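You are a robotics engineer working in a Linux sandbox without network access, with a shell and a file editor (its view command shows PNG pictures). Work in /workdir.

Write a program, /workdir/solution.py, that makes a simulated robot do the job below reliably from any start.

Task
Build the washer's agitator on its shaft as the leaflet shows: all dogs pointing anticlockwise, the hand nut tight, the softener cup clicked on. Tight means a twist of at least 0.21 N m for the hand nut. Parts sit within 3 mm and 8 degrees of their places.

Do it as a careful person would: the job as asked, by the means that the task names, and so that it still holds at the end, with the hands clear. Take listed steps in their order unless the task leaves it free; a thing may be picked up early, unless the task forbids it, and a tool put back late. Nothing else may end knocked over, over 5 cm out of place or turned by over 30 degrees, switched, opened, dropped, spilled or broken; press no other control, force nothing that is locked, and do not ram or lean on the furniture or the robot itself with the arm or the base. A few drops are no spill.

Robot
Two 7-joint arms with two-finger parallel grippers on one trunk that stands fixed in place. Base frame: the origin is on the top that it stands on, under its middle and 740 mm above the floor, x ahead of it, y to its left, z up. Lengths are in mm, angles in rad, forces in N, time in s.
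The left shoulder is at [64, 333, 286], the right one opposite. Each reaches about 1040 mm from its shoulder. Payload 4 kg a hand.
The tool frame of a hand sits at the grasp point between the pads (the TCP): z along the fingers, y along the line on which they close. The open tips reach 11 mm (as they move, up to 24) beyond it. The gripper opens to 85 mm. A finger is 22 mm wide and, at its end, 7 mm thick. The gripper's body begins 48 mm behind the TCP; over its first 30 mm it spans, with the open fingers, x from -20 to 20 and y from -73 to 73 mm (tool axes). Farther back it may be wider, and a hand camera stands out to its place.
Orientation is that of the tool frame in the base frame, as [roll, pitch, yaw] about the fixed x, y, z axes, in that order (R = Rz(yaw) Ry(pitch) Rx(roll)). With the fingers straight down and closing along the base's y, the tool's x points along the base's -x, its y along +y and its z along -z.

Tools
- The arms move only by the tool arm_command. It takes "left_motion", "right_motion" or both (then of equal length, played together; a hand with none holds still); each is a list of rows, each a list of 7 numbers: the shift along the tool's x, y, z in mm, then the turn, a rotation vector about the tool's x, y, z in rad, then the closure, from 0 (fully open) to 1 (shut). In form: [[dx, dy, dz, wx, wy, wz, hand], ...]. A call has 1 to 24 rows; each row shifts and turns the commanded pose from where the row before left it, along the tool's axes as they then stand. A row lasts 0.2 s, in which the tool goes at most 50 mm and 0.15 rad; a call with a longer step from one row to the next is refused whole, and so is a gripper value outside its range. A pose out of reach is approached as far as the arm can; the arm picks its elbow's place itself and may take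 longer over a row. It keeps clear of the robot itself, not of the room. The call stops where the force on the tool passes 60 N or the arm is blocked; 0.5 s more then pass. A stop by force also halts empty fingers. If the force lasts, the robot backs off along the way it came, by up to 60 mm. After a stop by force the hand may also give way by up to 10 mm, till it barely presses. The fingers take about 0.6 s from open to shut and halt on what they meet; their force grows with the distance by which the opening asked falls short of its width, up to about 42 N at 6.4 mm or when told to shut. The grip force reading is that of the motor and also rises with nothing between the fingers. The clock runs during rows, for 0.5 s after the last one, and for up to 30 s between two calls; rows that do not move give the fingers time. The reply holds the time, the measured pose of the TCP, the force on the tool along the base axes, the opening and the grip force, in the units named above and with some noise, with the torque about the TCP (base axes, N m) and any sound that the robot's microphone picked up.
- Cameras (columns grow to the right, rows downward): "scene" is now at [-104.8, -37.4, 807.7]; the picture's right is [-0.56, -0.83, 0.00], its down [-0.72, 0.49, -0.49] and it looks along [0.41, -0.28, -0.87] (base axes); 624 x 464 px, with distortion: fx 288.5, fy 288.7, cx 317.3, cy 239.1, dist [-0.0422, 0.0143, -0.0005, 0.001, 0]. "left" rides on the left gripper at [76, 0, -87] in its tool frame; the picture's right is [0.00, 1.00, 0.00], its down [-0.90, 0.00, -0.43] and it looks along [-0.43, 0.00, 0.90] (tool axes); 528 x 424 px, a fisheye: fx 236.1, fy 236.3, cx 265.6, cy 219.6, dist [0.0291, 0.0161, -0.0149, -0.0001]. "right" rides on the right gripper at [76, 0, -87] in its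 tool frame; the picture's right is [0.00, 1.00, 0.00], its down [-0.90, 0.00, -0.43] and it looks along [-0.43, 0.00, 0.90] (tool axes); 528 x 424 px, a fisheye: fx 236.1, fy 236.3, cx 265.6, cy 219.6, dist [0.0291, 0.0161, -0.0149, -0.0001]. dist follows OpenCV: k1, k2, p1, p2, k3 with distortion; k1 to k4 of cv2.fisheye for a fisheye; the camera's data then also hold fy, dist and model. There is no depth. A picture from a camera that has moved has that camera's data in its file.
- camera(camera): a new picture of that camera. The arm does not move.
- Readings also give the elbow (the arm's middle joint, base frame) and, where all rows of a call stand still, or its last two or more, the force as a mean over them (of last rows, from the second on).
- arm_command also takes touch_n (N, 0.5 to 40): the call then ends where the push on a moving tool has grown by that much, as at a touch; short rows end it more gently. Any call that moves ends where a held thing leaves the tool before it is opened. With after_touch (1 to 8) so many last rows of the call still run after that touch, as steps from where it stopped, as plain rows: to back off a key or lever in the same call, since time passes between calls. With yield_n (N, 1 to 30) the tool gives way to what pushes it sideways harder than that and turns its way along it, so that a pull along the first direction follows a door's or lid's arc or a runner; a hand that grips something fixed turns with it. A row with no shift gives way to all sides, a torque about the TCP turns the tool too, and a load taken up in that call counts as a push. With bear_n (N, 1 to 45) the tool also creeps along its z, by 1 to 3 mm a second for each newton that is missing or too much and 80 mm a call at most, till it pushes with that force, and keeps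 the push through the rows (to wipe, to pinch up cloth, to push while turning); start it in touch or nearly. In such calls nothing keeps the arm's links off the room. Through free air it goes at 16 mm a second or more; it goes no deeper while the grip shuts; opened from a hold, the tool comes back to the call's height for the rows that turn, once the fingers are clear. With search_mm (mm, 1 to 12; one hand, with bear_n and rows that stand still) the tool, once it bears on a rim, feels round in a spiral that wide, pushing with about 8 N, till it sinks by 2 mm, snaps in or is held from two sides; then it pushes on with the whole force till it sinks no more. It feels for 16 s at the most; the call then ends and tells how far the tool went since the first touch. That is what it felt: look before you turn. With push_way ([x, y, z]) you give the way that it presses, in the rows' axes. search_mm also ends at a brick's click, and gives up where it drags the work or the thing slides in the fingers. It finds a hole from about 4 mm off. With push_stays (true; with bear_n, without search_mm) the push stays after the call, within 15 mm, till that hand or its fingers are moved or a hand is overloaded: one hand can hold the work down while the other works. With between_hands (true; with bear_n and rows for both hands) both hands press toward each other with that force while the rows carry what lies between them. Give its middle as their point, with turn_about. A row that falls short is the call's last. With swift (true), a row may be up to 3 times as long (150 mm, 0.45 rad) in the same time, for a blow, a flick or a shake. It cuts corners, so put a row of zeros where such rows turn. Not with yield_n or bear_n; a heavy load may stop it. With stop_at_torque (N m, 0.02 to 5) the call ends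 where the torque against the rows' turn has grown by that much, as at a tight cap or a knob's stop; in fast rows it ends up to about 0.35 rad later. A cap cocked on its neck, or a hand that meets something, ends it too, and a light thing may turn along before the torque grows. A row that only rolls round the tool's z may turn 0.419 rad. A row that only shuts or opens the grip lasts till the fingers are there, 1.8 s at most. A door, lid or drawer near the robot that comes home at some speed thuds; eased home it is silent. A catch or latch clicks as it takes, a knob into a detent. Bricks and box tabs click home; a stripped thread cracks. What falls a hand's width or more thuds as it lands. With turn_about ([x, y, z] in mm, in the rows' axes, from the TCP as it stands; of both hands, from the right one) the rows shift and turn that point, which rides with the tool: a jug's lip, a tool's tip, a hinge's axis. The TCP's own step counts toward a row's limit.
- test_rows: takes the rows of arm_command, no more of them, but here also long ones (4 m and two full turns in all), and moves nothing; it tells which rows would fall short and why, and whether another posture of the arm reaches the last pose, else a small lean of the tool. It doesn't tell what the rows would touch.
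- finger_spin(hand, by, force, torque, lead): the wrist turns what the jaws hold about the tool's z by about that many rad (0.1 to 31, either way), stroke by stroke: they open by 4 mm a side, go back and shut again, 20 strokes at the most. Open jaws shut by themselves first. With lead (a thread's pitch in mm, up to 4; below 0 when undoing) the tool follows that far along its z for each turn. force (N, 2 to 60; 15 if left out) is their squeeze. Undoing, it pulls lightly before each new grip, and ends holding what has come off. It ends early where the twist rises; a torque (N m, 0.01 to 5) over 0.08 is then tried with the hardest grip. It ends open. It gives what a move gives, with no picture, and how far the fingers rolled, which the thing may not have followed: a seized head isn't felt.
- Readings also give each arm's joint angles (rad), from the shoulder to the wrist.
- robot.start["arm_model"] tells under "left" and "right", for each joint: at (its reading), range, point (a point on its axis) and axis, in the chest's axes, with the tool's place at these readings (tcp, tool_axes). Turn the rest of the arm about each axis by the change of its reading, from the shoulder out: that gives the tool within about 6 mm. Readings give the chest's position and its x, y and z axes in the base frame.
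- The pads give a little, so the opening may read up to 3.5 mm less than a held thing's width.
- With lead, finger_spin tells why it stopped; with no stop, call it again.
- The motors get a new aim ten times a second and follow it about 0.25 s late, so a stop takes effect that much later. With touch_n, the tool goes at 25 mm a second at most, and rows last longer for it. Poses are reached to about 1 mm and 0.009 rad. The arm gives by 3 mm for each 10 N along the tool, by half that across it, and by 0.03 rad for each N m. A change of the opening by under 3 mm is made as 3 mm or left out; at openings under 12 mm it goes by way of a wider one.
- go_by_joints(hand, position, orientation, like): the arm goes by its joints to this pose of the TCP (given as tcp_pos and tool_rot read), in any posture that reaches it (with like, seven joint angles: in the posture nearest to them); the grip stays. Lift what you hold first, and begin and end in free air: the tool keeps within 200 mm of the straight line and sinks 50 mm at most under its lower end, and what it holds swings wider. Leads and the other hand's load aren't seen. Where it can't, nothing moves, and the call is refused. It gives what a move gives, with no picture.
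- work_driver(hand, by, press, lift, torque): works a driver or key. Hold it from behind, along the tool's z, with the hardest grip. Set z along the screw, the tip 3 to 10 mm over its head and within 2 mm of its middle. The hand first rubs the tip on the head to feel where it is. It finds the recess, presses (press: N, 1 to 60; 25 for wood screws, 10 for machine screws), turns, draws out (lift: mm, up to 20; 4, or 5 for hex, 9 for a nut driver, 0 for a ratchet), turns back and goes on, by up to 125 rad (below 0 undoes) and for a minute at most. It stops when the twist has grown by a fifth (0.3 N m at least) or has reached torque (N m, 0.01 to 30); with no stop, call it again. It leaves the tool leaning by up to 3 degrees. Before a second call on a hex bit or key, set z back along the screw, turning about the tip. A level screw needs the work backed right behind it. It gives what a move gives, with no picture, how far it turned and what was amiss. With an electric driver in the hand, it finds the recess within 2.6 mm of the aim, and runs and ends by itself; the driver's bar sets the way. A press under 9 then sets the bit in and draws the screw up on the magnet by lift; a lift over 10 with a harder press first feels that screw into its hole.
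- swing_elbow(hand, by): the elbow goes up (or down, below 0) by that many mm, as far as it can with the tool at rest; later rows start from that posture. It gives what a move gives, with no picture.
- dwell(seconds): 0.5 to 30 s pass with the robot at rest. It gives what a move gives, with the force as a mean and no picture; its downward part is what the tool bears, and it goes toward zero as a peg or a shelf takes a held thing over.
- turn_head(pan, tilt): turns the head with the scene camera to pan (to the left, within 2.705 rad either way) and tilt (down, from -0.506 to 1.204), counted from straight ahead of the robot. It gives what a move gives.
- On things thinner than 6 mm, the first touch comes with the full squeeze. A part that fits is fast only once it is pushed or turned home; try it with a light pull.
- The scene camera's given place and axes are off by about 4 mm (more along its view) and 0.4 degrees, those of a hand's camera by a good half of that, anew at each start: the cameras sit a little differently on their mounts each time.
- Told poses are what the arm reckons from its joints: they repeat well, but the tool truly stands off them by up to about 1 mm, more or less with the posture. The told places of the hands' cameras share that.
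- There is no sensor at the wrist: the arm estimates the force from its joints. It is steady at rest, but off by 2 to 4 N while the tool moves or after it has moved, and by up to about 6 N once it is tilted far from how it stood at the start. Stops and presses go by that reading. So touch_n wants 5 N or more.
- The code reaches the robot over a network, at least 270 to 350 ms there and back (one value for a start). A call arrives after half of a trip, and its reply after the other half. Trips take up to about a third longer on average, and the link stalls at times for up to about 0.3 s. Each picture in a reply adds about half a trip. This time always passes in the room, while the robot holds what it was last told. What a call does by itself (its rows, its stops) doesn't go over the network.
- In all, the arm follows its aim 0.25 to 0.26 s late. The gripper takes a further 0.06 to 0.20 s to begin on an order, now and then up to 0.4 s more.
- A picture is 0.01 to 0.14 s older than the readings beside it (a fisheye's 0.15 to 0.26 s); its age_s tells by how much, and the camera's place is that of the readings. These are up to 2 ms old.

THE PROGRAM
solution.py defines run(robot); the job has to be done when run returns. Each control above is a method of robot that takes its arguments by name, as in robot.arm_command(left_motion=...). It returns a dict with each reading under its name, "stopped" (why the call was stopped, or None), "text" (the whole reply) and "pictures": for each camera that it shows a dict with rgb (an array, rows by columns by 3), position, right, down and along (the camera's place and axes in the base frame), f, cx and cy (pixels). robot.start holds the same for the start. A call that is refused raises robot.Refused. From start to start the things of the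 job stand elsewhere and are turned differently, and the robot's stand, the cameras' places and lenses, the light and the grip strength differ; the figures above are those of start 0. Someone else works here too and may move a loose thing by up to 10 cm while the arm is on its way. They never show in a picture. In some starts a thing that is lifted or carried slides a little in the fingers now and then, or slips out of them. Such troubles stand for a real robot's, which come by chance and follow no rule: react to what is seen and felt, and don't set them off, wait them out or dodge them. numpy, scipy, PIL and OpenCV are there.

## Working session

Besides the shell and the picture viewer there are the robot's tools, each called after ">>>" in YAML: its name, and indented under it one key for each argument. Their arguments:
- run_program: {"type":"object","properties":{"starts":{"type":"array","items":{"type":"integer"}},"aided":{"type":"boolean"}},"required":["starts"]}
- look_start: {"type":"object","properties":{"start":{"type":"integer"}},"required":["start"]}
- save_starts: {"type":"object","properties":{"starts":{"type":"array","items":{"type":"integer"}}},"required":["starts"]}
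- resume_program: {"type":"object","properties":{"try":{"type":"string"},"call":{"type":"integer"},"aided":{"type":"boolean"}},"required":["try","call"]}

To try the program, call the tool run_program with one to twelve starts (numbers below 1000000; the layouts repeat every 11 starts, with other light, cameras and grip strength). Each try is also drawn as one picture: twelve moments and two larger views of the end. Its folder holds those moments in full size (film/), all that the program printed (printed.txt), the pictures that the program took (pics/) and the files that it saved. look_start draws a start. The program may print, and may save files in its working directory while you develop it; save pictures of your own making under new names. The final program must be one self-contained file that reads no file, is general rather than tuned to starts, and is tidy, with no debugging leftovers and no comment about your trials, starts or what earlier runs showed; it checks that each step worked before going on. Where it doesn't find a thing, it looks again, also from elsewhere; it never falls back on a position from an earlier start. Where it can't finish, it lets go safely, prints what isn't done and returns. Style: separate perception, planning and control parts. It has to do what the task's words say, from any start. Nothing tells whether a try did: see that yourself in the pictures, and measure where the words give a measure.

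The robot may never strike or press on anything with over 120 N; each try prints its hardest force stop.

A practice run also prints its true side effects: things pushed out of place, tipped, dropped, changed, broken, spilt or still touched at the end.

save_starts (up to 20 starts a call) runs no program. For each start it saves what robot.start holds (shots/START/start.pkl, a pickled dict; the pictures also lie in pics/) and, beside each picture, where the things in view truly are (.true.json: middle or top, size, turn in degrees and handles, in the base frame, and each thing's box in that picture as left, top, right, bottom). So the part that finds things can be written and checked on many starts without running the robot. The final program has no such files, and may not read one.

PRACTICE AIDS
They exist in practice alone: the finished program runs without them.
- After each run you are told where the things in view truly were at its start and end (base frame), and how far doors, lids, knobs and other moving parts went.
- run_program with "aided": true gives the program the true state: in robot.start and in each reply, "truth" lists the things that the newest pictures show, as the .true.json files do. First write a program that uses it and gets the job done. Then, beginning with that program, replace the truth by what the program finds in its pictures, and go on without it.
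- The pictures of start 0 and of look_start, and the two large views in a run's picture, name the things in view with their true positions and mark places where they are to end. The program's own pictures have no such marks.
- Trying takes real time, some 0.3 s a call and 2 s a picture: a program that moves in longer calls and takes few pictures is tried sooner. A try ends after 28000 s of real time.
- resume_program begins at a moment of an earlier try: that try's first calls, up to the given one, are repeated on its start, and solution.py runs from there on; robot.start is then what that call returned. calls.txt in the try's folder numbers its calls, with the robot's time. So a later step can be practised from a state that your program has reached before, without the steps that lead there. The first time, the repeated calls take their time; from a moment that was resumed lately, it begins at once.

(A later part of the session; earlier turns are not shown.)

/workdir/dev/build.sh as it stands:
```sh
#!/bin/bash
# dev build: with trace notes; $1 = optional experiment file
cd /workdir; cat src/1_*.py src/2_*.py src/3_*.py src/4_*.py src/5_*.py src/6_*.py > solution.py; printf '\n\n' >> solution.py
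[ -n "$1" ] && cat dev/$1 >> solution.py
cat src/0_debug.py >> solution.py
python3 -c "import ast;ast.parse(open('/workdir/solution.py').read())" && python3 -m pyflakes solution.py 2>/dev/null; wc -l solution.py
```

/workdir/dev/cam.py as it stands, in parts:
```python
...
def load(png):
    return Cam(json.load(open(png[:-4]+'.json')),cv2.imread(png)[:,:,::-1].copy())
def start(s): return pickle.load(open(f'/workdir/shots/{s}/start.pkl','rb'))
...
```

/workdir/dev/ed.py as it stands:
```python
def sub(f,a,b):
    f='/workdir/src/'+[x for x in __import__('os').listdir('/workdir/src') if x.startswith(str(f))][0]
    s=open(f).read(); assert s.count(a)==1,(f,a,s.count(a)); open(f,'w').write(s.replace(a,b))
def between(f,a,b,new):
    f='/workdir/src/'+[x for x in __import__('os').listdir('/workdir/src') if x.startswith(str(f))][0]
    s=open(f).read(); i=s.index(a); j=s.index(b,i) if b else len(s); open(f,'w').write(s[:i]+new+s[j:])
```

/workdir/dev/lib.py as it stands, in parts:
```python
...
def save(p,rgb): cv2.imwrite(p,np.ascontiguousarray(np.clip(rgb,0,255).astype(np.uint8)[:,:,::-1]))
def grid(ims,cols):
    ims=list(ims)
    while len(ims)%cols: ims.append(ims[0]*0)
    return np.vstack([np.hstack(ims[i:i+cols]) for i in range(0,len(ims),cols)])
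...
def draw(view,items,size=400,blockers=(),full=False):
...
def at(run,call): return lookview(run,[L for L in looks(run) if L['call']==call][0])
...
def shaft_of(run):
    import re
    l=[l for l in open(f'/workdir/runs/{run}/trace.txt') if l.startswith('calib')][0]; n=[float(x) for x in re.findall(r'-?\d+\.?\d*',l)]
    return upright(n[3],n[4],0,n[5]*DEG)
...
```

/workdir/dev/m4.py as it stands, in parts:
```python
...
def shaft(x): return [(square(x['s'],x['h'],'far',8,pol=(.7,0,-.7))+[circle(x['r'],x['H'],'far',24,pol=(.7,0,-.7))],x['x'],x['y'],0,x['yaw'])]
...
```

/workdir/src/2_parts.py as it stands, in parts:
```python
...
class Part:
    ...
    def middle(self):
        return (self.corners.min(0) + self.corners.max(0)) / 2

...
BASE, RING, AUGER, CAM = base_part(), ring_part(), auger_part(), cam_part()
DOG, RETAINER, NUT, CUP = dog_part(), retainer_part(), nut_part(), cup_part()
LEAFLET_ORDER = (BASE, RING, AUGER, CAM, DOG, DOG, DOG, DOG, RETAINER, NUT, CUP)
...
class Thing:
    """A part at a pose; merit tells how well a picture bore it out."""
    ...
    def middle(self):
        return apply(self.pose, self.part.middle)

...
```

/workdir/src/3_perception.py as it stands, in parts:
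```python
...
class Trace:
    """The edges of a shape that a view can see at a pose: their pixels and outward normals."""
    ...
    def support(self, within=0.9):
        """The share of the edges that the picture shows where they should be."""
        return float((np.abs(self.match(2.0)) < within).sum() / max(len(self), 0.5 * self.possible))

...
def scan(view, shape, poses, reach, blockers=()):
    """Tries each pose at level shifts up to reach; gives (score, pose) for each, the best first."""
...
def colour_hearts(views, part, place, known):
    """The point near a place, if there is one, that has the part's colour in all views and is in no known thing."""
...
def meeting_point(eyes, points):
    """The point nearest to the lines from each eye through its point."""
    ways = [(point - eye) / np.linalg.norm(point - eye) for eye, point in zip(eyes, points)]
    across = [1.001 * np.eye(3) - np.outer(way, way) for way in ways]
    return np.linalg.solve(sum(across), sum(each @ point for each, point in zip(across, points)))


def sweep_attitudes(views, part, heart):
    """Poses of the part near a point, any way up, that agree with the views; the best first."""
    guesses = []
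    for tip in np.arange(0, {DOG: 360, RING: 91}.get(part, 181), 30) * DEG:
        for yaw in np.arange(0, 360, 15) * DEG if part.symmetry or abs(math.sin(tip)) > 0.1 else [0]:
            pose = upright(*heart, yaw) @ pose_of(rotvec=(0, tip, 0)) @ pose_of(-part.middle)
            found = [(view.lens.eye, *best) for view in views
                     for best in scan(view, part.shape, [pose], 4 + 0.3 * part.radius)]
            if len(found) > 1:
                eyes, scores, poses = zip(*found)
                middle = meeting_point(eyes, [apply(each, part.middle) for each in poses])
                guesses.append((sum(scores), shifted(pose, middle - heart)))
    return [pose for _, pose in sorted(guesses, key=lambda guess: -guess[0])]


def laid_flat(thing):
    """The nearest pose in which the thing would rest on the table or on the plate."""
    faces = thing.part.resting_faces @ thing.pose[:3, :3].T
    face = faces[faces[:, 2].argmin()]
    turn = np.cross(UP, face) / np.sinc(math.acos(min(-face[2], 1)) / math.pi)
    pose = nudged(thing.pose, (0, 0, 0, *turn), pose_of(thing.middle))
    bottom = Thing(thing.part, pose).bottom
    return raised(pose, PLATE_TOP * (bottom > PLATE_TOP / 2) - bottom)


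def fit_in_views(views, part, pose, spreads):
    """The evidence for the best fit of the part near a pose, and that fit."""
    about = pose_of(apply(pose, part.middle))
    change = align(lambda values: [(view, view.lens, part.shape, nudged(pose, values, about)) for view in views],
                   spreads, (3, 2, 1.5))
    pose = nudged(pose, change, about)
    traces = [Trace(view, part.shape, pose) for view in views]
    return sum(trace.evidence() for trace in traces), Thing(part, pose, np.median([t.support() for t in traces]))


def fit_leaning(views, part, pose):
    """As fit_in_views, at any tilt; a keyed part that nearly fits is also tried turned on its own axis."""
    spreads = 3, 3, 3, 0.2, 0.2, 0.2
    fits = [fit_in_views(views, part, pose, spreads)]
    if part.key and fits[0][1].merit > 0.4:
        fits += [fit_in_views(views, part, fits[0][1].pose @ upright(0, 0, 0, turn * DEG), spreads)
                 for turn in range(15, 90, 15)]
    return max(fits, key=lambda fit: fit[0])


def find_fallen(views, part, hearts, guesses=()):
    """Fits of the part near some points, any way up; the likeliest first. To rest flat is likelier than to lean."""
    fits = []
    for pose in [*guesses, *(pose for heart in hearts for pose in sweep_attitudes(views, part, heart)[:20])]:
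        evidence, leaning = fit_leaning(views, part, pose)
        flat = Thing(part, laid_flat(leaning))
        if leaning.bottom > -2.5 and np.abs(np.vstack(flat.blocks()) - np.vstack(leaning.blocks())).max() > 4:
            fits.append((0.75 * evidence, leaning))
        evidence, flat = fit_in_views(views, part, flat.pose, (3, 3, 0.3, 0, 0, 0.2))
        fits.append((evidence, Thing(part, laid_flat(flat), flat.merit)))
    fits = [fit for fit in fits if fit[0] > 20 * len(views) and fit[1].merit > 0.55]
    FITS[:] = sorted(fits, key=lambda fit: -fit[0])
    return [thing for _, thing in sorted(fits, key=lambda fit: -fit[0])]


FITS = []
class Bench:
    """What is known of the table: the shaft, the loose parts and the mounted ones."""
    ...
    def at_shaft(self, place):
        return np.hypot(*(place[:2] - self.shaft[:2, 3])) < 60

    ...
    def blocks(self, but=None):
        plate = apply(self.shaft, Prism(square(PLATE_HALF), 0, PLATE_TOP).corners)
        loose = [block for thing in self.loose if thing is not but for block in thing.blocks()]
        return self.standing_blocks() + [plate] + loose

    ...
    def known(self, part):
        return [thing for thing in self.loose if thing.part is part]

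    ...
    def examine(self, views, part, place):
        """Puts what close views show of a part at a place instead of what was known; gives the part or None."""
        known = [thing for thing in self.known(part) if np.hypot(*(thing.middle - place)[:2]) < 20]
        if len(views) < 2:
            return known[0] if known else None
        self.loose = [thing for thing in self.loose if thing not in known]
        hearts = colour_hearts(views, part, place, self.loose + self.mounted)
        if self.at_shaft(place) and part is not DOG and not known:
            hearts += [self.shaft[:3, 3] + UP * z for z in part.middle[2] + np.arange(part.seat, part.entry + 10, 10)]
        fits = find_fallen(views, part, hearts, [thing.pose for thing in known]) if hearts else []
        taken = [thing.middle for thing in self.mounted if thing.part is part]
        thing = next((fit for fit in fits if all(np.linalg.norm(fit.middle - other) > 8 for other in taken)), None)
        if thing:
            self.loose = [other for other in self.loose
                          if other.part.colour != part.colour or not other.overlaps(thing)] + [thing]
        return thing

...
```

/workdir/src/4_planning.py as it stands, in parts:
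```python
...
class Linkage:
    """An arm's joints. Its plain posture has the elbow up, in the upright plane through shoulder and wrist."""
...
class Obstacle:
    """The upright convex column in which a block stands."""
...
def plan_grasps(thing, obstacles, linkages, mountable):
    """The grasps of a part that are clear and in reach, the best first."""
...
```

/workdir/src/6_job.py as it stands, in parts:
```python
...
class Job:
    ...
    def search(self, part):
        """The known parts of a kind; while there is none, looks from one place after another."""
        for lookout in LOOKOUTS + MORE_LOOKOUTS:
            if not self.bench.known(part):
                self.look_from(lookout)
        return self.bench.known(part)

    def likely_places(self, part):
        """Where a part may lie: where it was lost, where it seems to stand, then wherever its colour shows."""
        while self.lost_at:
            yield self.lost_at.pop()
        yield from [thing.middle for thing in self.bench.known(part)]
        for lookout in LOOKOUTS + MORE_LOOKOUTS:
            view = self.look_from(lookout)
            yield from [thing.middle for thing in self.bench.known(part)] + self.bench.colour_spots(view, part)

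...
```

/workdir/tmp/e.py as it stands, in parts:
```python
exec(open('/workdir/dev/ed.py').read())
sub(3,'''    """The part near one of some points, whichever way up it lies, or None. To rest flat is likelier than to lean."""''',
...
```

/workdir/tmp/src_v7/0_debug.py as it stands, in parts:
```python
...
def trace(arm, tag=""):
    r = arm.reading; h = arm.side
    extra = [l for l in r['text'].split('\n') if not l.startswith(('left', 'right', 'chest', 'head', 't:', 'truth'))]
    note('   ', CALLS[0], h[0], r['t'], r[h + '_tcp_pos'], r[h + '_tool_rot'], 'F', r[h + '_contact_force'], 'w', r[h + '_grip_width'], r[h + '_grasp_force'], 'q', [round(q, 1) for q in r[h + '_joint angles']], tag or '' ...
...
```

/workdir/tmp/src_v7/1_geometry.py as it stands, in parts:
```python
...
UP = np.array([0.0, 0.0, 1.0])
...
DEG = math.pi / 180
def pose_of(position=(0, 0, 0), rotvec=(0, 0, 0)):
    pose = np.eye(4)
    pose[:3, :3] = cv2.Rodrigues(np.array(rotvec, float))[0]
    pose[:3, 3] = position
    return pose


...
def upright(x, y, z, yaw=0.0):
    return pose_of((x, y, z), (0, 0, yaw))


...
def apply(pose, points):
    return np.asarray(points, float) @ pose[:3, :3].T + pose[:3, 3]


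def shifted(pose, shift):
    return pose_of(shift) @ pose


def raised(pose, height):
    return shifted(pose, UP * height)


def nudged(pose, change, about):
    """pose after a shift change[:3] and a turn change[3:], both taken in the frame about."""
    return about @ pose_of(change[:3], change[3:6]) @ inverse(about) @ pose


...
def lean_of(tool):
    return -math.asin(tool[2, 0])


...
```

```bash
cd /workdir; cat > tmp/t107.py <<'E'
exec(open('/workdir/dev/lib.py').read())
import re
st=pickle.load(open('/workdir/shots/0/start.pkl','rb')); LK={s:Linkage(st,s) for s in ('right','left')}
for run in ('052_start97','052_start100','052_start95','052_start91'):
    sh=shaft_of(run); b=Bench(); b.shaft=sh; b.mounted=[Thing(p,raised(sh,p.seat)) for p in LEAFLET_ORDER[:2]]
    L=open(f'/workdir/runs/{run}/trace.txt').read().split('\n')
    print([l for l in L if l.startswith('DROPPED auger')])
    i=[k for k,l in enumerate(L) if l.startswith('examined auger')][0]
    calls=[int(l.split()[1]) for l in L[:i] if l.startswith('    look')][-4:]
    views=[at(run,c) for c in calls]; place=np.array([float(x) for x in re.search(r'\[(.*?)\]',L[i])[1].split(',')])
    print('hearts',colour_hearts(views,AUGER,place,b.mounted))
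    t0=time.time()
    pivot=sh[:3,3]+UP*177
    res=[]
    for yaw in np.arange(0,360,20)*DEG:
      for tip in (25*DEG,40*DEG):
        for sink in (0,):
          pose=upright(*pivot,yaw)@pose_of(rotvec=(0,tip,0))@pose_of((0,0,-AUGER.middle[2]+40))
          sc=[best for v in views for best in scan(v,AUGER.shape,[pose],15)]
          res.append((sum(s for s,_ in sc),yaw/DEG,tip/DEG,apply(pose,AUGER.middle).round()))
    res.sort(key=lambda r:-r[0]); print(res[:4],time.time()-t0)
E
python3 tmp/t107.py; sed -n '/^AUGER/,/^CAM/p' src/2_parts.py
```

```text
["DROPPED auger [ 2.6 -0.9  0. ] 228 [('spiral auger', [217.0, -279.0, 207.0], [114.0, 300.0])]"]
hearts [array([ 222.35536778, -203.54309857,  130.50766825])]
[(2.4050376643417795, np.float64(300.0), 40.0, array([ 213., -272.,  208.])), (1.4199787638120542, np.float64(320.0), 40.0, array([ 220., -267.,  208.])), (1.4038708697459992, np.float64(300.0), 25.0, array([ 208., -265.,  213.])), (1.2489011862343242, np.float64(320.0), 25.0, array([ 213., -261.,  213.]))] 0.48513174057006836
["DROPPED auger [-1.2  0.2  0. ] 232 [('spiral auger', [196.0, -282.0, 206.0], [114.0, 298.0])]"]
hearts [array([ 243.45690143, -242.69539905,  130.50766825])]
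[(2.1454975659590048, np.float64(260.0), 40.0, array([ 195., -275.,  208.])), (1.6639239947894244, np.float64(260.0), 25.0, array([ 197., -267.,  213.])), (1.396049463882777, np.float64(239.99999999999997), 25.0, array([ 191., -265.,  213.])), (1.3194514826511061, np.float64(280.0), 25.0, array([ 203., -267.,  213.]))] 0.46754884719848633
["DROPPED auger [-2.3 -0.2  0. ] 243 [('spiral auger', [173.0, -235.0, 207.0], [119.0, 295.0])]"]
hearts [array([ 230.4061346 , -216.5938654 ,  130.50766825])]
[(1.8025106739444123, np.float64(160.0), 40.0, array([ 176., -241.,  208.])), (1.7169119758980926, np.float64(160.0), 25.0, array([ 184., -244.,  213.])), (1.647114525404556, np.float64(140.0), 40.0, array([ 180., -233.,  208.])), (1.4136641687726903, np.float64(140.0), 25.0, array([ 187., -239.,  213.]))] 0.4737718105316162
["DROPPED auger [ 0.1 -0.4  0. ] 239 [('spiral auger', [221.0, -272.0, 207.0], [123.0, 291.0])]"]
hearts [array([ 209.30460095, -201.54309857,  156.6092019 ])]
[(2.325687800891127, np.float64(320.0), 40.0, array([ 220., -266.,  208.])), (1.944284373994742, np.float64(320.0), 25.0, array([ 213., -261.,  213.])), (1.8342927618887133, np.float64(300.0), 40.0, array([ 213., -272.,  208.])), (1.6524337301535974, np.float64(300.0), 25.0, array([ 208., -265.,  213.]))] 0.5078220367431641
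```

```bash
cd /workdir; cat src/2_parts.py
```

```text
# ======================================================================================================
# The parts' shapes. Each has its origin under the middle of its bore.
# ======================================================================================================

# How the colour changes from outside an edge to inside it, as weights on red, green and blue.
LIGHT = np.array([0.58, 0.58, 0.58])
DARK = -LIGHT
BLUE = np.array([-0.7, 0.0, 0.7])
GREEN = np.array([-0.41, 0.82, -0.41])
ORANGE = np.array([0.8, -0.1, -0.6])
TAN = np.array([0.7, 0.1, -0.7])

# An OUTLINE shows against the background only, a LIP wherever it is a skyline, a MARK on its face.
OUTLINE, LIP, MARK = range(3)


def edge_rows(outline, z, cap, contrast, rule, count=56, wall=1):
    """Samples along an outline at height z: point, tangent, the two faces' normals, contrast, rule."""
    sides = np.roll(outline, -1, axis=0) - outline
    lengths = np.linalg.norm(sides, axis=1)
    rows = []
    for corner, side, length, normal in zip(outline, sides, lengths, side_normals(outline)):
        samples = max(1, round(count * length / lengths.sum()))
        margin = 0.08 if samples > 2 else 0.0
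        for share in margin + (1 - 2 * margin) * (np.arange(samples) + 0.5) / samples:
            rows.append([*(corner + share * side), z, *side / length, 0, *UP * cap, *normal * wall,
                         *contrast, rule])
    return rows


def outline_edges(prism, contrast, count=56):
    rows = edge_rows(prism.outline, prism.high, 1, contrast, OUTLINE, count)
    rows += edge_rows(prism.outline, prism.low, -1, contrast, OUTLINE, count)
    walls = side_normals(prism.outline)
    height = prism.high - prism.low
    samples = int(np.clip(height / np.ptp(prism.outline) * 12, 0, 8))
    for corner, before, after in zip(prism.outline, np.roll(walls, 1, axis=0), walls):
        for share in (np.arange(samples) + 0.5) / max(samples, 1):
            rows.append([*corner, prism.low + share * height, *UP, *before, *after, *contrast, OUTLINE])
    return rows


def mark_edges(outline, z, contrast, cap=1, count=24):
    return edge_rows(outline, z, cap, contrast, MARK, count)


def bore_edges(radius, low, high, contrast):
    return (edge_rows(circle(radius), high, 1, contrast, LIP, wall=-1)
            + edge_rows(circle(radius), low, -1, contrast, LIP, wall=-1))


class Shape:
    """The edges by which a thing is known in a picture, and the solids that hide some of them."""

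    def __init__(self, rows, solids=()):
        table = np.array(rows, float)
        self.points, self.tangents, self.face_a, self.face_b, self.contrast = (
            table[:, i:i + 3] for i in range(0, 15, 3))
        self.rule = table[:, 15]
        self.outward = self.face_b + self.face_a * (self.rule != MARK)[:, None]
        self.solids = solids

    def seen_from(self, eye):
        sight = eye - self.points
        front_a, front_b = (sight * self.face_a).sum(1), (sight * self.face_b).sum(1)
        facing = front_a > 0.2 * np.linalg.norm(sight, axis=1)
        seen = np.flatnonzero(np.where(self.rule == MARK, facing, front_a * front_b < 0))
        for solid in self.solids:
            backed, hidden = solid.crossed(eye, self.points[seen])
            seen = seen[~np.where(self.rule[seen] == OUTLINE, backed, hidden)]
        return seen


@dataclass(frozen=True)
class Pinch:
    """A way to hold a part so as to move it or to turn it over."""
    point: tuple                    # between the pads
    width: float
    line: tuple = None              # on which the pads close; with none, any that is square to the part's axis
    slant: float = 35 * DEG         # how far from level that line may be
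    underside: tuple = (0, 0, -1)   # the side that the part is to be set down on; with none, the one it lay on
    cost: float = 0.0
    give: float = 4.0               # by how much the pads may end up closer than the width


@dataclass(frozen=True, eq=False)
class Part:
    name: str
    shape: Shape
    bulk: tuple         # prisms that enclose it
    colour: str
    spot: tuple         # as a spot in a picture: inner radius, outer radius, height
    symmetry: int       # like positions in a full turn; 0 for a round part
    width: float        # between the pads
    opening: float      # of the fingers on the way to it
    tips: tuple         # heights of the finger tips on it, the best first
    entry: float        # its height where it meets its guide
    guided: float       # the height under which its guide holds it
    seat: float         # its height in the finished agitator
    pinches: tuple      # for moving it about or standing it up
    rim: float = 0.0    # distance of the grip from its axis
    face: Shape = None  # what shows best on the shaft, if not its whole shape
    key: Shape = None   # its square hole, which shows best how it is turned in the hand

    @property
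    def least_merit(self):
        """Shadows and print can look like a dark part, so it has to fit better."""
        return 0.75 if self.colour == "dark" else 0.55

    @property
    def corners(self):
        return np.vstack([prism.corners for prism in self.bulk])

    @property
    def height(self):
        return max(prism.high for prism in self.bulk)

    @property
    def radius(self):
        return float(np.hypot(*self.corners[:, :2].T).max())

    @property
    def filling(self):
        """Points throughout its bulk."""
        return np.vstack([self.corners * (share, share, 1) for share in (0, 0.35, 0.7, 1)])

    @property
    def middle(self):
        return (self.corners.min(0) + self.corners.max(0)) / 2

    def resting_faces(self):
        """Outward normals of the faces on which it can lie."""
        planes = ConvexHull(self.corners - self.middle).equations
        normals, offsets = planes[:, :3], planes[:, 3]
        feet = -normals * offsets[:, None]
        return normals[(feet @ normals.T + offsets).max(1) < 1e-6]


PLATE_HALF, PLATE_TOP = 125.0, 12.0
SHOULDER, SHAFT_TOP = 193.5, 231.0
PIN_CIRCLE, PIN_TOP = 31.2, 199.0
THREAD_PITCH, THREAD_START = 1.25, 225.4


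def plate_shape():
    slab = Prism(square(PLATE_HALF - 0.3), 0, PLATE_TOP - 0.3)
    rows = outline_edges(slab, BLUE, 100)
    for corner in square(110):
        rows += mark_edges(circle(4.3, 10, corner), PLATE_TOP + 0.5, -BLUE, count=10)
    return Shape(rows, [slab])


def base_part():
    skirt, column, top = cylinder(105.2, 0, 4, 72), cylinder(21.9, 4, 161), cylinder(20, 161, 165)
    rows = outline_edges(skirt, LIGHT) + outline_edges(column, LIGHT) + outline_edges(top, LIGHT)
    key = mark_edges(square(6.5), 165, DARK, count=32)
    rows += key + mark_edges(square(6.5), 0, DARK, -1)
    bulk = tuple(cylinder(radius, 0, top, 16) for radius, top in ((105, 6), (76, 12), (52, 25), (35, 80), (22, 165)))
    diagonals = np.array([[[1, 1], [-1, 1]], [[1, -1], [1, 1]]]) / math.sqrt(2)
    bulk += tuple(Prism(rectangle(-reach, reach, -4, 4) @ turn, 0, top)
                  for reach, top in ((101, 45), (78, 60), (55, 72)) for turn in diagonals)
    shape = Shape(rows, [skirt, column, top, cylinder(70, 4, 45, 16)])
    return Part("vaned base", shape, bulk, "white", (0, 100, 8), 4,
                width=43, opening=66, tips=(152,), entry=SHAFT_TOP, guided=25, seat=PLATE_TOP,
                pinches=(Pinch((0, 0, 150), 43),), key=Shape(key))


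def ring_part():
    rows = outline_edges(cylinder(29, 0, 8), DARK) + bore_edges(22.7, 0, 8, DARK)
    return Part("thrust ring", Shape(rows), (cylinder(29, 0, 8, 16),), "dark", (22, 30, 4), 0,
                width=57, opening=72, tips=(2,), entry=177, guided=173, seat=89, pinches=(Pinch((0, 0, 4), 57),))


def auger_part():
    drum, flight = cylinder(46.8, 0, 94), cylinder(63, 8, 68, 24)
    rows = outline_edges(drum, LIGHT) + mark_edges(circle(46.7), 94, LIGHT) + mark_edges(circle(42.8), 94, DARK)
    inner, outer = circle(42, 16), circle(47, 16)
    wall = [Prism(np.array([inner[k - 1], outer[k - 1], outer[k], inner[k]]), 0, 94) for k in range(16)]
    return Part("auger", Shape(rows, [drum, flight]), (cylinder(64, 0, 70, 16), *wall),
                "white", (36, 58, 70), 0, width=4.5, opening=20, tips=(76,), entry=177, guided=106, seat=97,
                pinches=(Pinch((0, 0, 84), 4.5),), rim=44.7)


def cam_part():
    disc, hub = cylinder(41.3, 0, 5.8), cylinder(12, 5.8, 24.5)
    rows = outline_edges(disc, TAN) + outline_edges(hub, TAN)
    key = mark_edges(square(6.5), 24.5, DARK, count=32)
    rows += key + mark_edges(square(6.5), 0, DARK, -1)
    bulk = cylinder(41.3, 0, 6, 16), cylinder(12, 0, 24.5, 16)
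    rib, pin = rectangle(20.8, 24, -4, 19.6), circle(2.6, 6, (PIN_CIRCLE, 0))
    for _ in range(4):
        rib, pin = (outline[:, ::-1] * (-1, 1) for outline in (rib, pin))
        rows += mark_edges(rib, 10.8, LIGHT, count=14)
        bulk += Prism(rib, 0, 11), Prism(pin, 0, 22)
    return Part("drive cam", Shape(rows, [disc, hub]), bulk,
                "tan", (0, 40, 6), 4, width=24, opening=35, tips=(13.5,), entry=SHAFT_TOP, guided=189, seat=177,
                pinches=(Pinch((0, 0, 20), 24),), key=Shape(key))


def dog_part():
    head = [6.55 * direction(angle)[:2] for angle in np.linspace(166 * DEG, 369 * DEG, 15)]
    body = Prism(np.array(head + [(3.0, 21.1), (-2.1, 18.0)]), 0, 18)
    rows = outline_edges(body, ORANGE)
    rows += mark_edges(circle(2.8, 16), 18, DARK, count=16) + mark_edges(circle(3.8, 16), 0, DARK, -1, 16)
    face = Shape(mark_edges(body.outline, 18, ORANGE, count=56) + mark_edges(circle(2.8, 16), 18, DARK, count=16))
    # Lying on its front, a dog has its tip on the table, out of the pads' reach: it goes on its back first.
    lengthwise, back = ((1, 7.3, 9), 27.5, (0.14, 0.99, 0), 12 * DEG), (-0.97, 0.25, 0)
    pinches = (Pinch((0, 0, 9), 13, (1, 0, 0)), Pinch(*lengthwise), Pinch(*lengthwise, back, 25),
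               Pinch((0, 3, 9), 18, (0, 0, 1), underside=back, cost=25))
    return Part("dog", Shape(rows, [body]), (body,), "orange", (0, 9, 10), 1,
                width=13, opening=25, tips=(10, 13.5), entry=PIN_TOP, guided=191, seat=183, face=face,
                pinches=pinches)


def retainer_part():
    disc, hub = cylinder(37.9, 0, 3.5), cylinder(12, 3.5, 16)
    outline = outline_edges(disc, GREEN) + outline_edges(hub, GREEN)
    rows = outline + mark_edges(circle(4.4, 20), 16, DARK, count=20) + mark_edges(circle(4.4, 20), 0, DARK, -1, 20)
    return Part("retainer", Shape(rows, [disc, hub]), (cylinder(38, 0, 4, 16), cylinder(12, 0, 16, 16)),
                "green", (0, 36, 4), 0, width=24, opening=38, tips=(5.5,), entry=SHAFT_TOP, guided=211, seat=201.5,
                pinches=(Pinch((0, 0, 11), 24), Pinch((0, 0, 1.8), 75.5)), face=Shape(outline, [disc, hub]))


def nut_part():
    body = cylinder(16, 4, 17)
    rows = outline_edges(body, DARK) + mark_edges(circle(4.4, 20), 17, DARK, count=20)
    rows += mark_edges(circle(9), 4, TAN, -1)
    return Part("hand nut", Shape(rows, [body]), (cylinder(16, 4, 17, 16), cylinder(9, 0, 4, 16)),
                "dark", (0, 15, 10), 0, width=31, opening=46, tips=(4, 8), entry=SHAFT_TOP, guided=227.5, seat=217.5,
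                pinches=(Pinch((0, 0, 10.5), 31), Pinch((0, 0, 8.5), 17, (0, 0, 1), underside=None, cost=25)))


def cup_part():
    wall, knob = cylinder(51, 0, 77.5), cylinder(18, 77.5, 97)
    rows = outline_edges(wall, BLUE) + outline_edges(knob, BLUE)
    rows += mark_edges(circle(47.8), 77.5, DARK) + mark_edges(circle(16.3), 97, LIGHT)
    return Part("softener cup", Shape(rows, [wall, knob]), (cylinder(51, 0, 78, 16), cylinder(18, 0, 97, 16)),
                "blue", (0, 48, 45), 0, width=36, opening=52, tips=(76,), entry=191, guided=188, seat=184,
                pinches=(Pinch((0, 0, 88), 36),))


PLATE = plate_shape()
SHAFT = Shape(mark_edges(square(6), SHOULDER, -BLUE, count=32))
BASE, RING, AUGER, CAM = base_part(), ring_part(), auger_part(), cam_part()
DOG, RETAINER, NUT, CUP = dog_part(), retainer_part(), nut_part(), cup_part()
LEAFLET_ORDER = (BASE, RING, AUGER, CAM, DOG, DOG, DOG, DOG, RETAINER, NUT, CUP)


@dataclass(eq=False)
class Thing:
    """A part at a pose; merit tells how well a picture bore it out."""
    part: Part
    pose: np.ndarray
    merit: float = 1.0
    seen_from: float = 0.0      # the camera's distance

    @property
    def credit(self):
        return self.merit - self.seen_from / 1000

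    @property
    def middle(self):
        return apply(self.pose, self.part.middle)

    @property
    def bottom(self):
        return float(apply(self.pose, self.part.corners)[:, 2].min())

    @property
    def standing(self):
        """Whether it is the right way up on the bare table."""
        return bool(tilt_of(self.pose) < DEG and abs(self.pose[2, 3]) < 0.5)

    def blocks(self):
        return [apply(self.pose, prism.corners) for prism in self.part.bulk]

    def overlaps(self, other):
        """Whether the two would take up the same piece of the table."""
        outlines = [cv2.convexHull(np.vstack(thing.blocks())[:, :2].astype(np.float32)) for thing in (self, other)]
        return cv2.intersectConvexConvex(*outlines)[0] > 0.2 * min(map(cv2.contourArea, outlines))


def finger_reach(width):
    """How far the finger tips stand beyond the TCP at an opening."""
    return math.sqrt(57.5 ** 2 - (width / 2 - 5.7) ** 2) - 33.0


def hand_blocks(width):
    """The fingers, their links and the palm as convex blocks of corners in the tool frame."""
    pad, tip = width / 2, finger_reach(width)
    finger = (11, [(pad, tip), (pad + 7, tip), (pad + 14, tip - 38), (pad, tip - 38)])
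    links = (19, [(pad - 1, tip - 38), (pad + 24, tip - 32), (pad + 36, -50), (45, -80), (4, -56)])
    blocks = [np.array([(x, side * y, z) for x in (-half, half) for y, z in profile])
              for half, profile in (finger, links) for side in (-1, 1)]
    return blocks + [Prism(rectangle(-20, 20, -40, 40), -80, -48).corners]


CAMERA_PLACE = 76, 0, -87
WRIST = 310.0       # from the TCP back to the joint where the hand bends
ARM_FOOT = {"left": (60.0, 330.0), "right": (60.0, -330.0)}
ROBOT_BLOCKS = [prism.corners for prism in (
    cylinder(52, 0, 70, 16), Prism(rectangle(-125, 73, -29, 29), 0, 116), Prism(rectangle(-125, 22, -28, 28), 0, 700),
    *(Prism(circle(50, 16, foot), 0, 240) for foot in ARM_FOOT.values()),
    *(Prism(circle(70, 16, foot), 235, 335) for foot in ARM_FOOT.values()))]
# The space behind the right arm is left to the leaflet's easel, which slopes away from the robot.
EASEL_BLOCKS = [Prism(rectangle(-300, x, -950, -220), 0, top).corners for x, top in ((0, 90), (-45, 180), (-90, 330))]
```

```bash
cd /workdir; cp -r src tmp/src_v8; cat dev/ed.py; cat > tmp/e1.py <<'E'
exec(open('/workdir/dev/ed.py').read())
between(3,'def sweep_attitudes','def laid_flat','''def attitudes(part, heart):
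    """Poses of the part with its middle at a point, every way up."""
    for tip in np.arange(0, {DOG: 360, RING: 91}.get(part, 181), 30) * DEG:
        for yaw in np.arange(0, 360, 15) * DEG if part.symmetry or abs(math.sin(tip)) > 0.1 else [0]:
            yield upright(*heart, yaw) @ pose_of(rotvec=(0, tip, 0)) @ pose_of(-part.middle)


def cocked_poses(part, shaft):
    """Poses in which the part would hang askew on the top of its guide."""
    for tip, yaw in itertools.product(np.array([25, 35, 45]) * DEG, np.arange(0, 360, 10) * DEG):
        yield shaft @ upright(0, 0, part.entry, yaw) @ pose_of(rotvec=(0, tip, 0))


def best_guesses(views, part, poses):
    """The poses, each shifted to where it agrees with the views; the best first."""
    guesses = []
    for pose in poses:
        found = [(view.lens.eye, *best) for view in views
                 for best in scan(view, part.shape, [pose], 4 + 0.3 * part.radius)]
        if len(found) > 1:
            eyes, scores, shifted_poses = zip(*found)
            middle = meeting_point(eyes, [apply(each, part.middle) for each in shifted_poses])
            guesses.append((sum(scores), shifted(pose, middle - apply(pose, part.middle))))
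    return [pose for _, pose in sorted(guesses, key=lambda guess: -guess[0])]


''')
sub(3,'''def find_fallen(views, part, hearts, guesses=()):
    """Fits of the part near some points, any way up; the likeliest first. To rest flat is likelier than to lean."""
    fits = []
    for pose in [*guesses, *(pose for heart in hearts for pose in sweep_attitudes(views, part, heart)[:20])]:
''','''def find_fallen(views, part, guesses):
    """Fits of the part near some poses; the likeliest first. To rest flat is likelier than to lean."""
    fits = []
    for pose in guesses:
''')
sub(3,'''        if self.at_shaft(place) and part is not DOG and not known:
            hearts += [self.shaft[:3, 3] + UP * z for z in part.middle[2] + np.arange(part.seat, part.entry + 10, 10)]
        fits = find_fallen(views, part, hearts, [thing.pose for thing in known]) if hearts else []
''','''        guesses = [thing.pose for thing in known if hearts]
        if self.at_shaft(place) and part is not DOG and not known:
            hearts += [self.shaft[:3, 3] + UP * z for z in part.middle[2] + np.arange(part.seat, part.entry + 10, 10)]
            guesses += best_guesses(views, part, cocked_poses(part, self.shaft))[:8]
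        guesses += [pose for heart in hearts for pose in best_guesses(views, part, attitudes(part, heart))[:20]]
        fits = find_fallen(views, part, guesses)
''')
sub(6,'''        yield from [thing.middle for thing in self.bench.known(part)]
        for lookout''','''        yield from sorted((thing.middle for thing in self.bench.known(part)), key=self.bench.at_shaft, reverse=True)
        for lookout''')
E
python3 tmp/e1.py; grep -n "sweep_attitudes" src/*; cat > tmp/t108.py <<'E'
exec(open('/workdir/dev/lib.py').read())
import re
st=pickle.load(open('/workdir/shots/0/start.pkl','rb')); LK={s:Linkage(st,s) for s in ('right','left')}
for run in ('052_start97','052_start100','052_start95','052_start91'):
    sh=shaft_of(run); b=Bench(); b.shaft=sh; b.mounted=[Thing(p,raised(sh,p.seat)) for p in LEAFLET_ORDER[:2]]
    L=open(f'/workdir/runs/{run}/trace.txt').read().split('\n')
    print([l for l in L if l.startswith('DROPPED auger')])
    i=[k for k,l in enumerate(L) if l.startswith('examined auger')][0]
    calls=[int(l.split()[1]) for l in L[:i] if l.startswith('    look')][-4:]
    views=[at(run,c) for c in calls]; place=np.array([float(x) for x in re.search(r'\[(.*?)\]',L[i])[1].split(',')])
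    t0=time.time();t=b.examine(views,AUGER,place); print(run,t and (t.middle.round(1),t.pose[2,:3].round(2),t.merit),[(round(e),f.middle.round(),round(f.merit,2)) for e,f in FITS[:2]],time.time()-t0)
    if t:
        t0=time.time(); g=next(plan_grasps(t,[Obstacle(x) for x in b.blocks(but=t)],LK,lambda g:True),None); print(g and (g.side,g.tool[:3,3].round(),g.pinch.width,g.opening,g.cost,lean_of(g.tool)/DEG),time.time()-t0)
E
python3 tmp/t108.py
```

```text
def sub(f,a,b):
    f='/workdir/src/'+[x for x in __import__('os').listdir('/workdir/src') if x.startswith(str(f))][0]
    s=open(f).read(); assert s.count(a)==1,(f,a,s.count(a)); open(f,'w').write(s.replace(a,b))
def between(f,a,b,new):
    f='/workdir/src/'+[x for x in __import__('os').listdir('/workdir/src') if x.startswith(str(f))][0]
    s=open(f).read(); i=s.index(a); j=s.index(b,i) if b else len(s); open(f,'w').write(s[:i]+new+s[j:])
["DROPPED auger [ 2.6 -0.9  0. ] 228 [('spiral auger', [217.0, -279.0, 207.0], [114.0, 300.0])]"]
052_start97 (array([ 217.1, -278.6,  207.8]), array([-0.64, -0.01,  0.77]), np.float64(0.7329140958709065)) [(152, array([ 217., -279.,  208.]), np.float64(0.73)), (150, array([ 217., -279.,  208.]), np.float64(0.73))] 21.270593404769897
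('right', array([ 192., -322.,  252.]), 4.5, 20.0, np.float64(42.075333001674586), -0.0) 0.4002501964569092
["DROPPED auger [-1.2  0.2  0. ] 232 [('spiral auger', [196.0, -282.0, 206.0], [114.0, 298.0])]"]
052_start100 None [] 19.75308394432068
["DROPPED auger [-2.3 -0.2  0. ] 243 [('spiral auger', [173.0, -235.0, 207.0], [119.0, 295.0])]"]
052_start95 (array([ 174. , -234.6,  207.9]), array([-0.58, -0.  ,  0.81]), np.float64(0.6375372729737057)) [(87, array([ 174., -235.,  208.]), np.float64(0.64))] 21.542985439300537
('right', array([ 178., -185.,  253.]), 4.5, 20.0, np.float64(42.424112807918114), -0.0) 0.43642115592956543
["DROPPED auger [ 0.1 -0.4  0. ] 239 [('spiral auger', [221.0, -272.0, 207.0], [123.0, 291.0])]"]
052_start91 (array([ 221.1, -272.3,  207. ]), array([-0.58, -0.  ,  0.81]), np.float64(0.8743881118881118)) [(206, array([ 221., -272.,  207.]), np.float64(0.87)), (202, array([ 221., -272.,  207.]), np.float64(0.85))] 18.72201943397522
('right', array([ 204., -319.,  252.]), 4.5, 20.0, np.float64(41.867354960201176), -0.0) 0.36248207092285156
```

```bash
cd /workdir; cat > tmp/t109.py <<'E'
exec(open('/workdir/dev/lib.py').read())
import re
ims=[]
for run in ('052_start100','052_start95'):
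    sh=shaft_of(run); b=Bench(); b.shaft=sh
    L=open(f'/workdir/runs/{run}/trace.txt').read().split('\n')
    i=[k for k,l in enumerate(L) if l.startswith('examined auger')][0]
    calls=[int(l.split()[1]) for l in L[:i] if l.startswith('    look')][-4:]
    views=[at(run,c) for c in calls]
    fits=[]
    for g in best_guesses(views,AUGER,cocked_poses(AUGER,sh))[:8]:
        e,t=fit_leaning(views,AUGER,g); fits.append((e,t)); print(apply(g,AUGER.middle).round(),round(e),t.middle.round(),t.pose[2,:3].round(2),round(t.merit,2),[round(Trace(v,AUGER.shape,t.pose).support(),2) for v in views])
    t=max(fits,key=lambda f:f[0])[1]
    ims+=[draw(v,[(AUGER.shape,t.pose)],380) for v in views]
save('/workdir/tmp/a.png',grid(ims,4))
E
python3 tmp/t109.py
```

```text
[ 195. -279.  222.] -68 [ 198. -279.  221.] [-0.71  0.03  0.7 ] 0.11 [0.22, 0.33, 0.0, 0.0]
[ 193. -276.  206.] -152 [ 193. -278.  206.] [-0.69  0.01  0.73] 0.13 [0.08, 0.19, 0.08, 0.18]
[ 194. -276.  236.] -130 [ 193. -275.  235.] [-0.72 -0.01  0.7 ] 0.09 [0.11, 0.12, 0.06, 0.0]
[ 201. -274.  190.] -176 [ 200. -274.  189.] [-0.57 -0.02  0.82] 0.13 [0.1, 0.11, 0.14, 0.29]
[ 201. -274.  189.] -166 [ 199. -273.  188.] [-0.42 -0.04  0.91] 0.15 [0.16, 0.12, 0.14, 0.23]
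[ 198. -278.  211.] -34 [ 196. -280.  209.] [-0.57 -0.03  0.82] 0.26 [0.52, 0.22, 0.31, 0.16]
[ 230. -258.  235.] -178 [ 230. -257.  234.] [-0.71  0.02  0.7 ] 0.09 [0.06, 0.12, 0.07, 0.12]
[ 202. -275.  219.] -81 [ 199. -276.  216.] [-0.56 -0.05  0.83] 0.19 [0.41, 0.14, 0.24, 0.06]
[ 175. -236.  218.] -80 [ 174. -236.  216.] [-0.69  0.01  0.72] 0.22 [0.22, 0.0, 0.21, 0.29]
[ 178. -237.  239.] -125 [ 179. -238.  242.] [-0.72  0.02  0.69] 0.05 [0.1, 0.0, 0.0, 0.18]
[ 179. -233.  213.] -33 [ 176. -235.  209.] [-0.56  0.06  0.82] 0.3 [0.45, 0.14, 0.52, 0.14]
[ 178. -235.  215.] 117 [ 174. -235.  208.] [-0.58 -0.    0.81] 0.64 [0.65, 0.08, 0.66, 0.62]
[ 182. -231.  207.] -121 [ 181. -230.  206.] [-0.41 -0.02  0.91] 0.17 [0.33, 0.18, 0.13, 0.17]
[ 180. -230.  209.] -112 [ 180. -231.  206.] [-0.57  0.01  0.82] 0.25 [0.34, 0.22, 0.29, 0.1]
[ 184. -230.  211.] -124 [ 184. -229.  208.] [-0.43 -0.01  0.9 ] 0.2 [0.25, 0.23, 0.15, 0.18]
[ 181. -234.  207.] -130 [ 182. -231.  208.] [-0.43 -0.06  0.9 ] 0.19 [0.26, 0.13, 0.16, 0.22]
```

View /workdir/tmp/a.png

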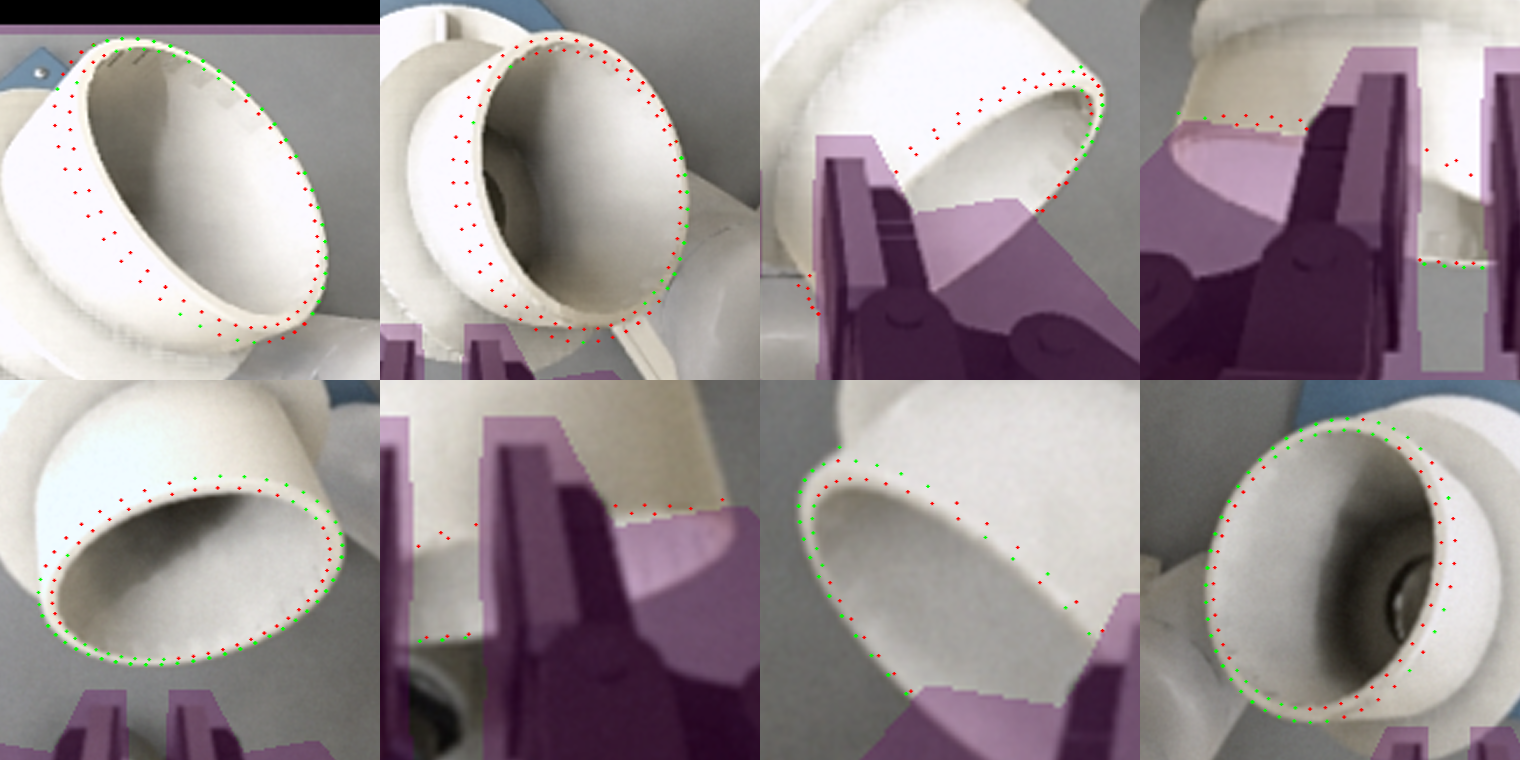

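```bash
cd /workdir; cat > tmp/e1.py <<'E'
exec(open('/workdir/dev/ed.py').read())
sub(3,'''def fit_in_views(views, part, pose, spreads):''','''def fit_in_views(views, part, pose, spreads, spans=(3, 2, 1.5)):''')
sub(3,'''                   spreads, (3, 2, 1.5))
    pose = nudged(pose, change, about)
    traces''','''                   spreads, spans)
    pose = nudged(pose, change, about)
    traces''')
sub(3,'''    fits = [fit_in_views(views, part, pose, spreads)]
    if part.key''','''    fits = [fit_in_views(views, part, pose, spreads, (10, 6) * (part.radius > 50) + (3, 2, 1.5))]
    if part.key''')
E
python3 tmp/e1.py; python3 tmp/t108.py
```

```text
["DROPPED auger [ 2.6 -0.9  0. ] 228 [('spiral auger', [217.0, -279.0, 207.0], [114.0, 300.0])]"]
052_start97 (array([ 217. , -278.6,  208. ]), array([-0.62,  0.16,  0.77]), np.float64(0.7354651162790697)) [(154, array([ 217., -279.,  208.]), np.float64(0.74)), (153, array([ 217., -279.,  208.]), np.float64(0.74))] 22.310482263565063
('right', array([ 192., -322.,  252.]), 4.5, 20.0, np.float64(42.07549549547054), -0.0) 0.3712189197540283
["DROPPED auger [-1.2  0.2  0. ] 232 [('spiral auger', [196.0, -282.0, 206.0], [114.0, 298.0])]"]
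052_start100 (array([ 196.4, -281.9,  206.5]), array([-0.62, -0.03,  0.78]), np.float64(0.6488333333333334)) [(131, array([ 196., -282.,  207.]), np.float64(0.65))] 21.09676718711853
('right', array([ 239., -309.,  251.]), 4.5, 20.0, np.float64(42.35308676722137), -0.0) 0.4232320785522461
["DROPPED auger [-2.3 -0.2  0. ] 243 [('spiral auger', [173.0, -235.0, 207.0], [119.0, 295.0])]"]
052_start95 (array([ 173.6, -234.5,  207.5]), array([-0.57,  0.17,  0.8 ]), np.float64(0.6910282258064516)) [(131, array([ 174., -234.,  207.]), np.float64(0.69)), (130, array([ 174., -234.,  208.]), np.float64(0.69))] 22.364686012268066
('right', array([ 176., -185.,  253.]), 4.5, 20.0, np.float64(42.40935343047117), -0.0) 0.4132719039916992
["DROPPED auger [ 0.1 -0.4  0. ] 239 [('spiral auger', [221.0, -272.0, 207.0], [123.0, 291.0])]"]
052_start91 (array([ 221.1, -272.2,  207.1]), array([-0.59,  0.  ,  0.81]), np.float64(0.8458041958041957)) [(209, array([ 221., -272.,  207.]), np.float64(0.85)), (207, array([ 221., -272.,  207.]), np.float64(0.86))] 21.935134649276733
('right', array([ 204., -319.,  252.]), 4.5, 20.0, np.float64(41.87651267046279), -0.0) 0.3617403507232666
```

```bash
cd /workdir; cat > tmp/e1.py <<'E'
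exec(open('/workdir/dev/ed.py').read())
sub(3,'''    fits = [fit_in_views(views, part, pose, spreads, (10, 6) * (part.radius > 50) + (3, 2, 1.5))]
''','''    fits = [fit_in_views(views, part, pose, spreads, (10, 6, 3, 2, 1.5) if part.radius > 50 else (3, 2, 1.5))]
''')
E
python3 tmp/e1.py; sed -i 's/^WHICH = .*/WHICH = (AUGER, CUP)/' dev/x_hang.py; dev/build.sh x_hang.py; tail -3 solution.py
```

```text
2133 solution.py
        try: _run(Counted(robot))
        except DevLimit: print("DEV LIMIT")
        print("calls", CALLS[0])
```

>>> run_program:
  starts: [97,100,95]
  aided: true

```text
start 97: the program ran to its end; ended at 1088 s after 513 calls; force stops 0; side effects: none; picture: runs/053_start97/film.png
truly, at the start (base frame, mm): vaned base middle [165.0, -526.0, 83.0], turned 177.0 degrees; thrust ring middle [399.0, -286.0, 4.0], turned 17.0 degrees; spiral auger middle [152.0, -24.0, 47.0], turned 95.0 degrees; drive cam middle [340.0, -35.0, 12.0], turned -62.0 degrees; agitator dog middle [357.0, 105.0, 9.0], turned -8.0 degrees; agitator dog middle [348.0, 179.0, 9.0], turned -146.0 degrees; agitator dog middle [356.0, -121.0, 9.0], turned -49.0 degrees; agitator dog middle [278.0, 79.0, 9.0], turned 50.0 degrees; dog retainer middle [357.0, -398.0, 8.0], turned 16.0 degrees; hand nut middle [381.0, -209.0, 9.0], turned 174.0 degrees; softener cup middle [180.0, 170.0, 48.0], turned 15.0 degrees
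truly, at the end (base frame, mm): vaned base middle [199.0, -250.0, 95.0], turned -90.0 degrees; thrust ring middle [200.0, -249.0, 93.0], turned 42.0 degrees; spiral auger middle [200.0, -250.0, 144.0], turned -146.0 degrees; drive cam middle [201.0, -250.0, 189.0], turned -90.0 degrees; agitator dog middle [208.0, -281.0, 192.0], turned -90.0 degrees; agitator dog middle [193.0, -219.0, 192.0], turned 89.0 degrees; agitator dog middle [169.0, -258.0, 192.0], turned 179.0 degrees; agitator dog middle [232.0, -243.0, 192.0], turned 1.0 degrees; dog retainer middle [199.0, -250.0, 209.0], turned 61.0 degrees; hand nut middle [200.0, -250.0, 226.0], turned 161.0 degrees; softener cup middle [200.0, -250.0, 232.0], turned -32.0 degrees
Trying again: dev drop.
Trying again: dev drop.
The agitator is built.
calls 513

start 100: the program ran to its end; ended at 1116 s after 517 calls; force stops 0; side effects: none; picture: runs/053_start100/film.png
truly, at the start (base frame, mm): vaned base middle [187.0, -560.0, 83.0], turned 75.0 degrees; thrust ring middle [404.0, -223.0, 4.0], turned 0.0 degrees; spiral auger middle [136.0, 12.0, 47.0], turned 93.0 degrees; drive cam middle [366.0, -56.0, 12.0], turned -138.0 degrees; agitator dog middle [388.0, 173.0, 9.0], turned -22.0 degrees; agitator dog middle [234.0, -29.0, 9.0], turned 180.0 degrees; agitator dog middle [318.0, 114.0, 9.0], turned -21.0 degrees; agitator dog middle [430.0, -154.0, 9.0], turned 163.0 degrees; dog retainer middle [380.0, -556.0, 8.0], turned 21.0 degrees; hand nut middle [379.0, 95.0, 9.0], turned -67.0 degrees; softener cup middle [201.0, 236.0, 48.0], turned -74.0 degrees
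truly, at the end (base frame, mm): vaned base middle [199.0, -250.0, 95.0], turned 180.0 degrees; thrust ring middle [200.0, -249.0, 93.0], turned 13.0 degrees; spiral auger middle [200.0, -250.0, 144.0], turned -161.0 degrees; drive cam middle [201.0, -250.0, 189.0], turned 180.0 degrees; agitator dog middle [232.0, -243.0, 192.0], turned 0.0 degrees; agitator dog middle [193.0, -219.0, 192.0], turned 90.0 degrees; agitator dog middle [208.0, -282.0, 192.0], turned -90.0 degrees; agitator dog middle [169.0, -257.0, 192.0], turned -179.0 degrees; dog retainer middle [200.0, -250.0, 209.0], turned 81.0 degrees; hand nut middle [200.0, -250.0, 226.0], turned -128.0 degrees; softener cup middle [200.0, -250.0, 232.0], turned -124.0 degrees
Trying again: dev drop.
Trying again: dev drop.
The agitator is built.
calls 517

start 95: the program ran to its end; ended at 1440 s after 651 calls; force stops 0; side effects: none; picture: runs/053_start95/film.png
truly, at the start (base frame, mm): vaned base middle [182.0, -548.0, 83.0], turned 146.0 degrees; thrust ring middle [391.0, -313.0, 4.0], turned 47.0 degrees; spiral auger middle [193.0, 15.0, 47.0], turned 82.0 degrees; drive cam middle [408.0, 29.0, 12.0], turned -17.0 degrees; agitator dog middle [358.0, -75.0, 9.0], turned -13.0 degrees; agitator dog middle [355.0, 164.0, 9.0], turned 73.0 degrees; agitator dog middle [209.0, 170.0, 9.0], turned 32.0 degrees; agitator dog middle [392.0, 227.0, 9.0], turned 38.0 degrees; dog retainer middle [396.0, -446.0, 8.0], turned 124.0 degrees; hand nut middle [314.0, 41.0, 9.0], turned 133.0 degrees; softener cup middle [114.0, 170.0, 48.0], turned -19.0 degrees
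truly, at the end (base frame, mm): vaned base middle [200.0, -250.0, 95.0], turned -90.0 degrees; thrust ring middle [201.0, -250.0, 93.0], turned 72.0 degrees; spiral auger middle [200.0, -250.0, 144.0], turned 52.0 degrees; drive cam middle [201.0, -251.0, 189.0], turned 0.0 degrees; agitator dog middle [208.0, -281.0, 192.0], turned -87.0 degrees; agitator dog middle [193.0, -219.0, 192.0], turned 89.0 degrees; agitator dog middle [170.0, -257.0, 192.0], turned -172.0 degrees; agitator dog middle [231.0, -244.0, 192.0], turned 1.0 degrees; dog retainer middle [200.0, -249.0, 209.0], turned 169.0 degrees; hand nut middle [200.0, -250.0, 226.0], turned 147.0 degrees; softener cup middle [200.0, -250.0, 232.0], turned -37.0 degrees
Trying again: the fingers did not close on the auger.
Trying again: dev drop.
Trying again: dev drop.
The agitator is built.
calls 651
```

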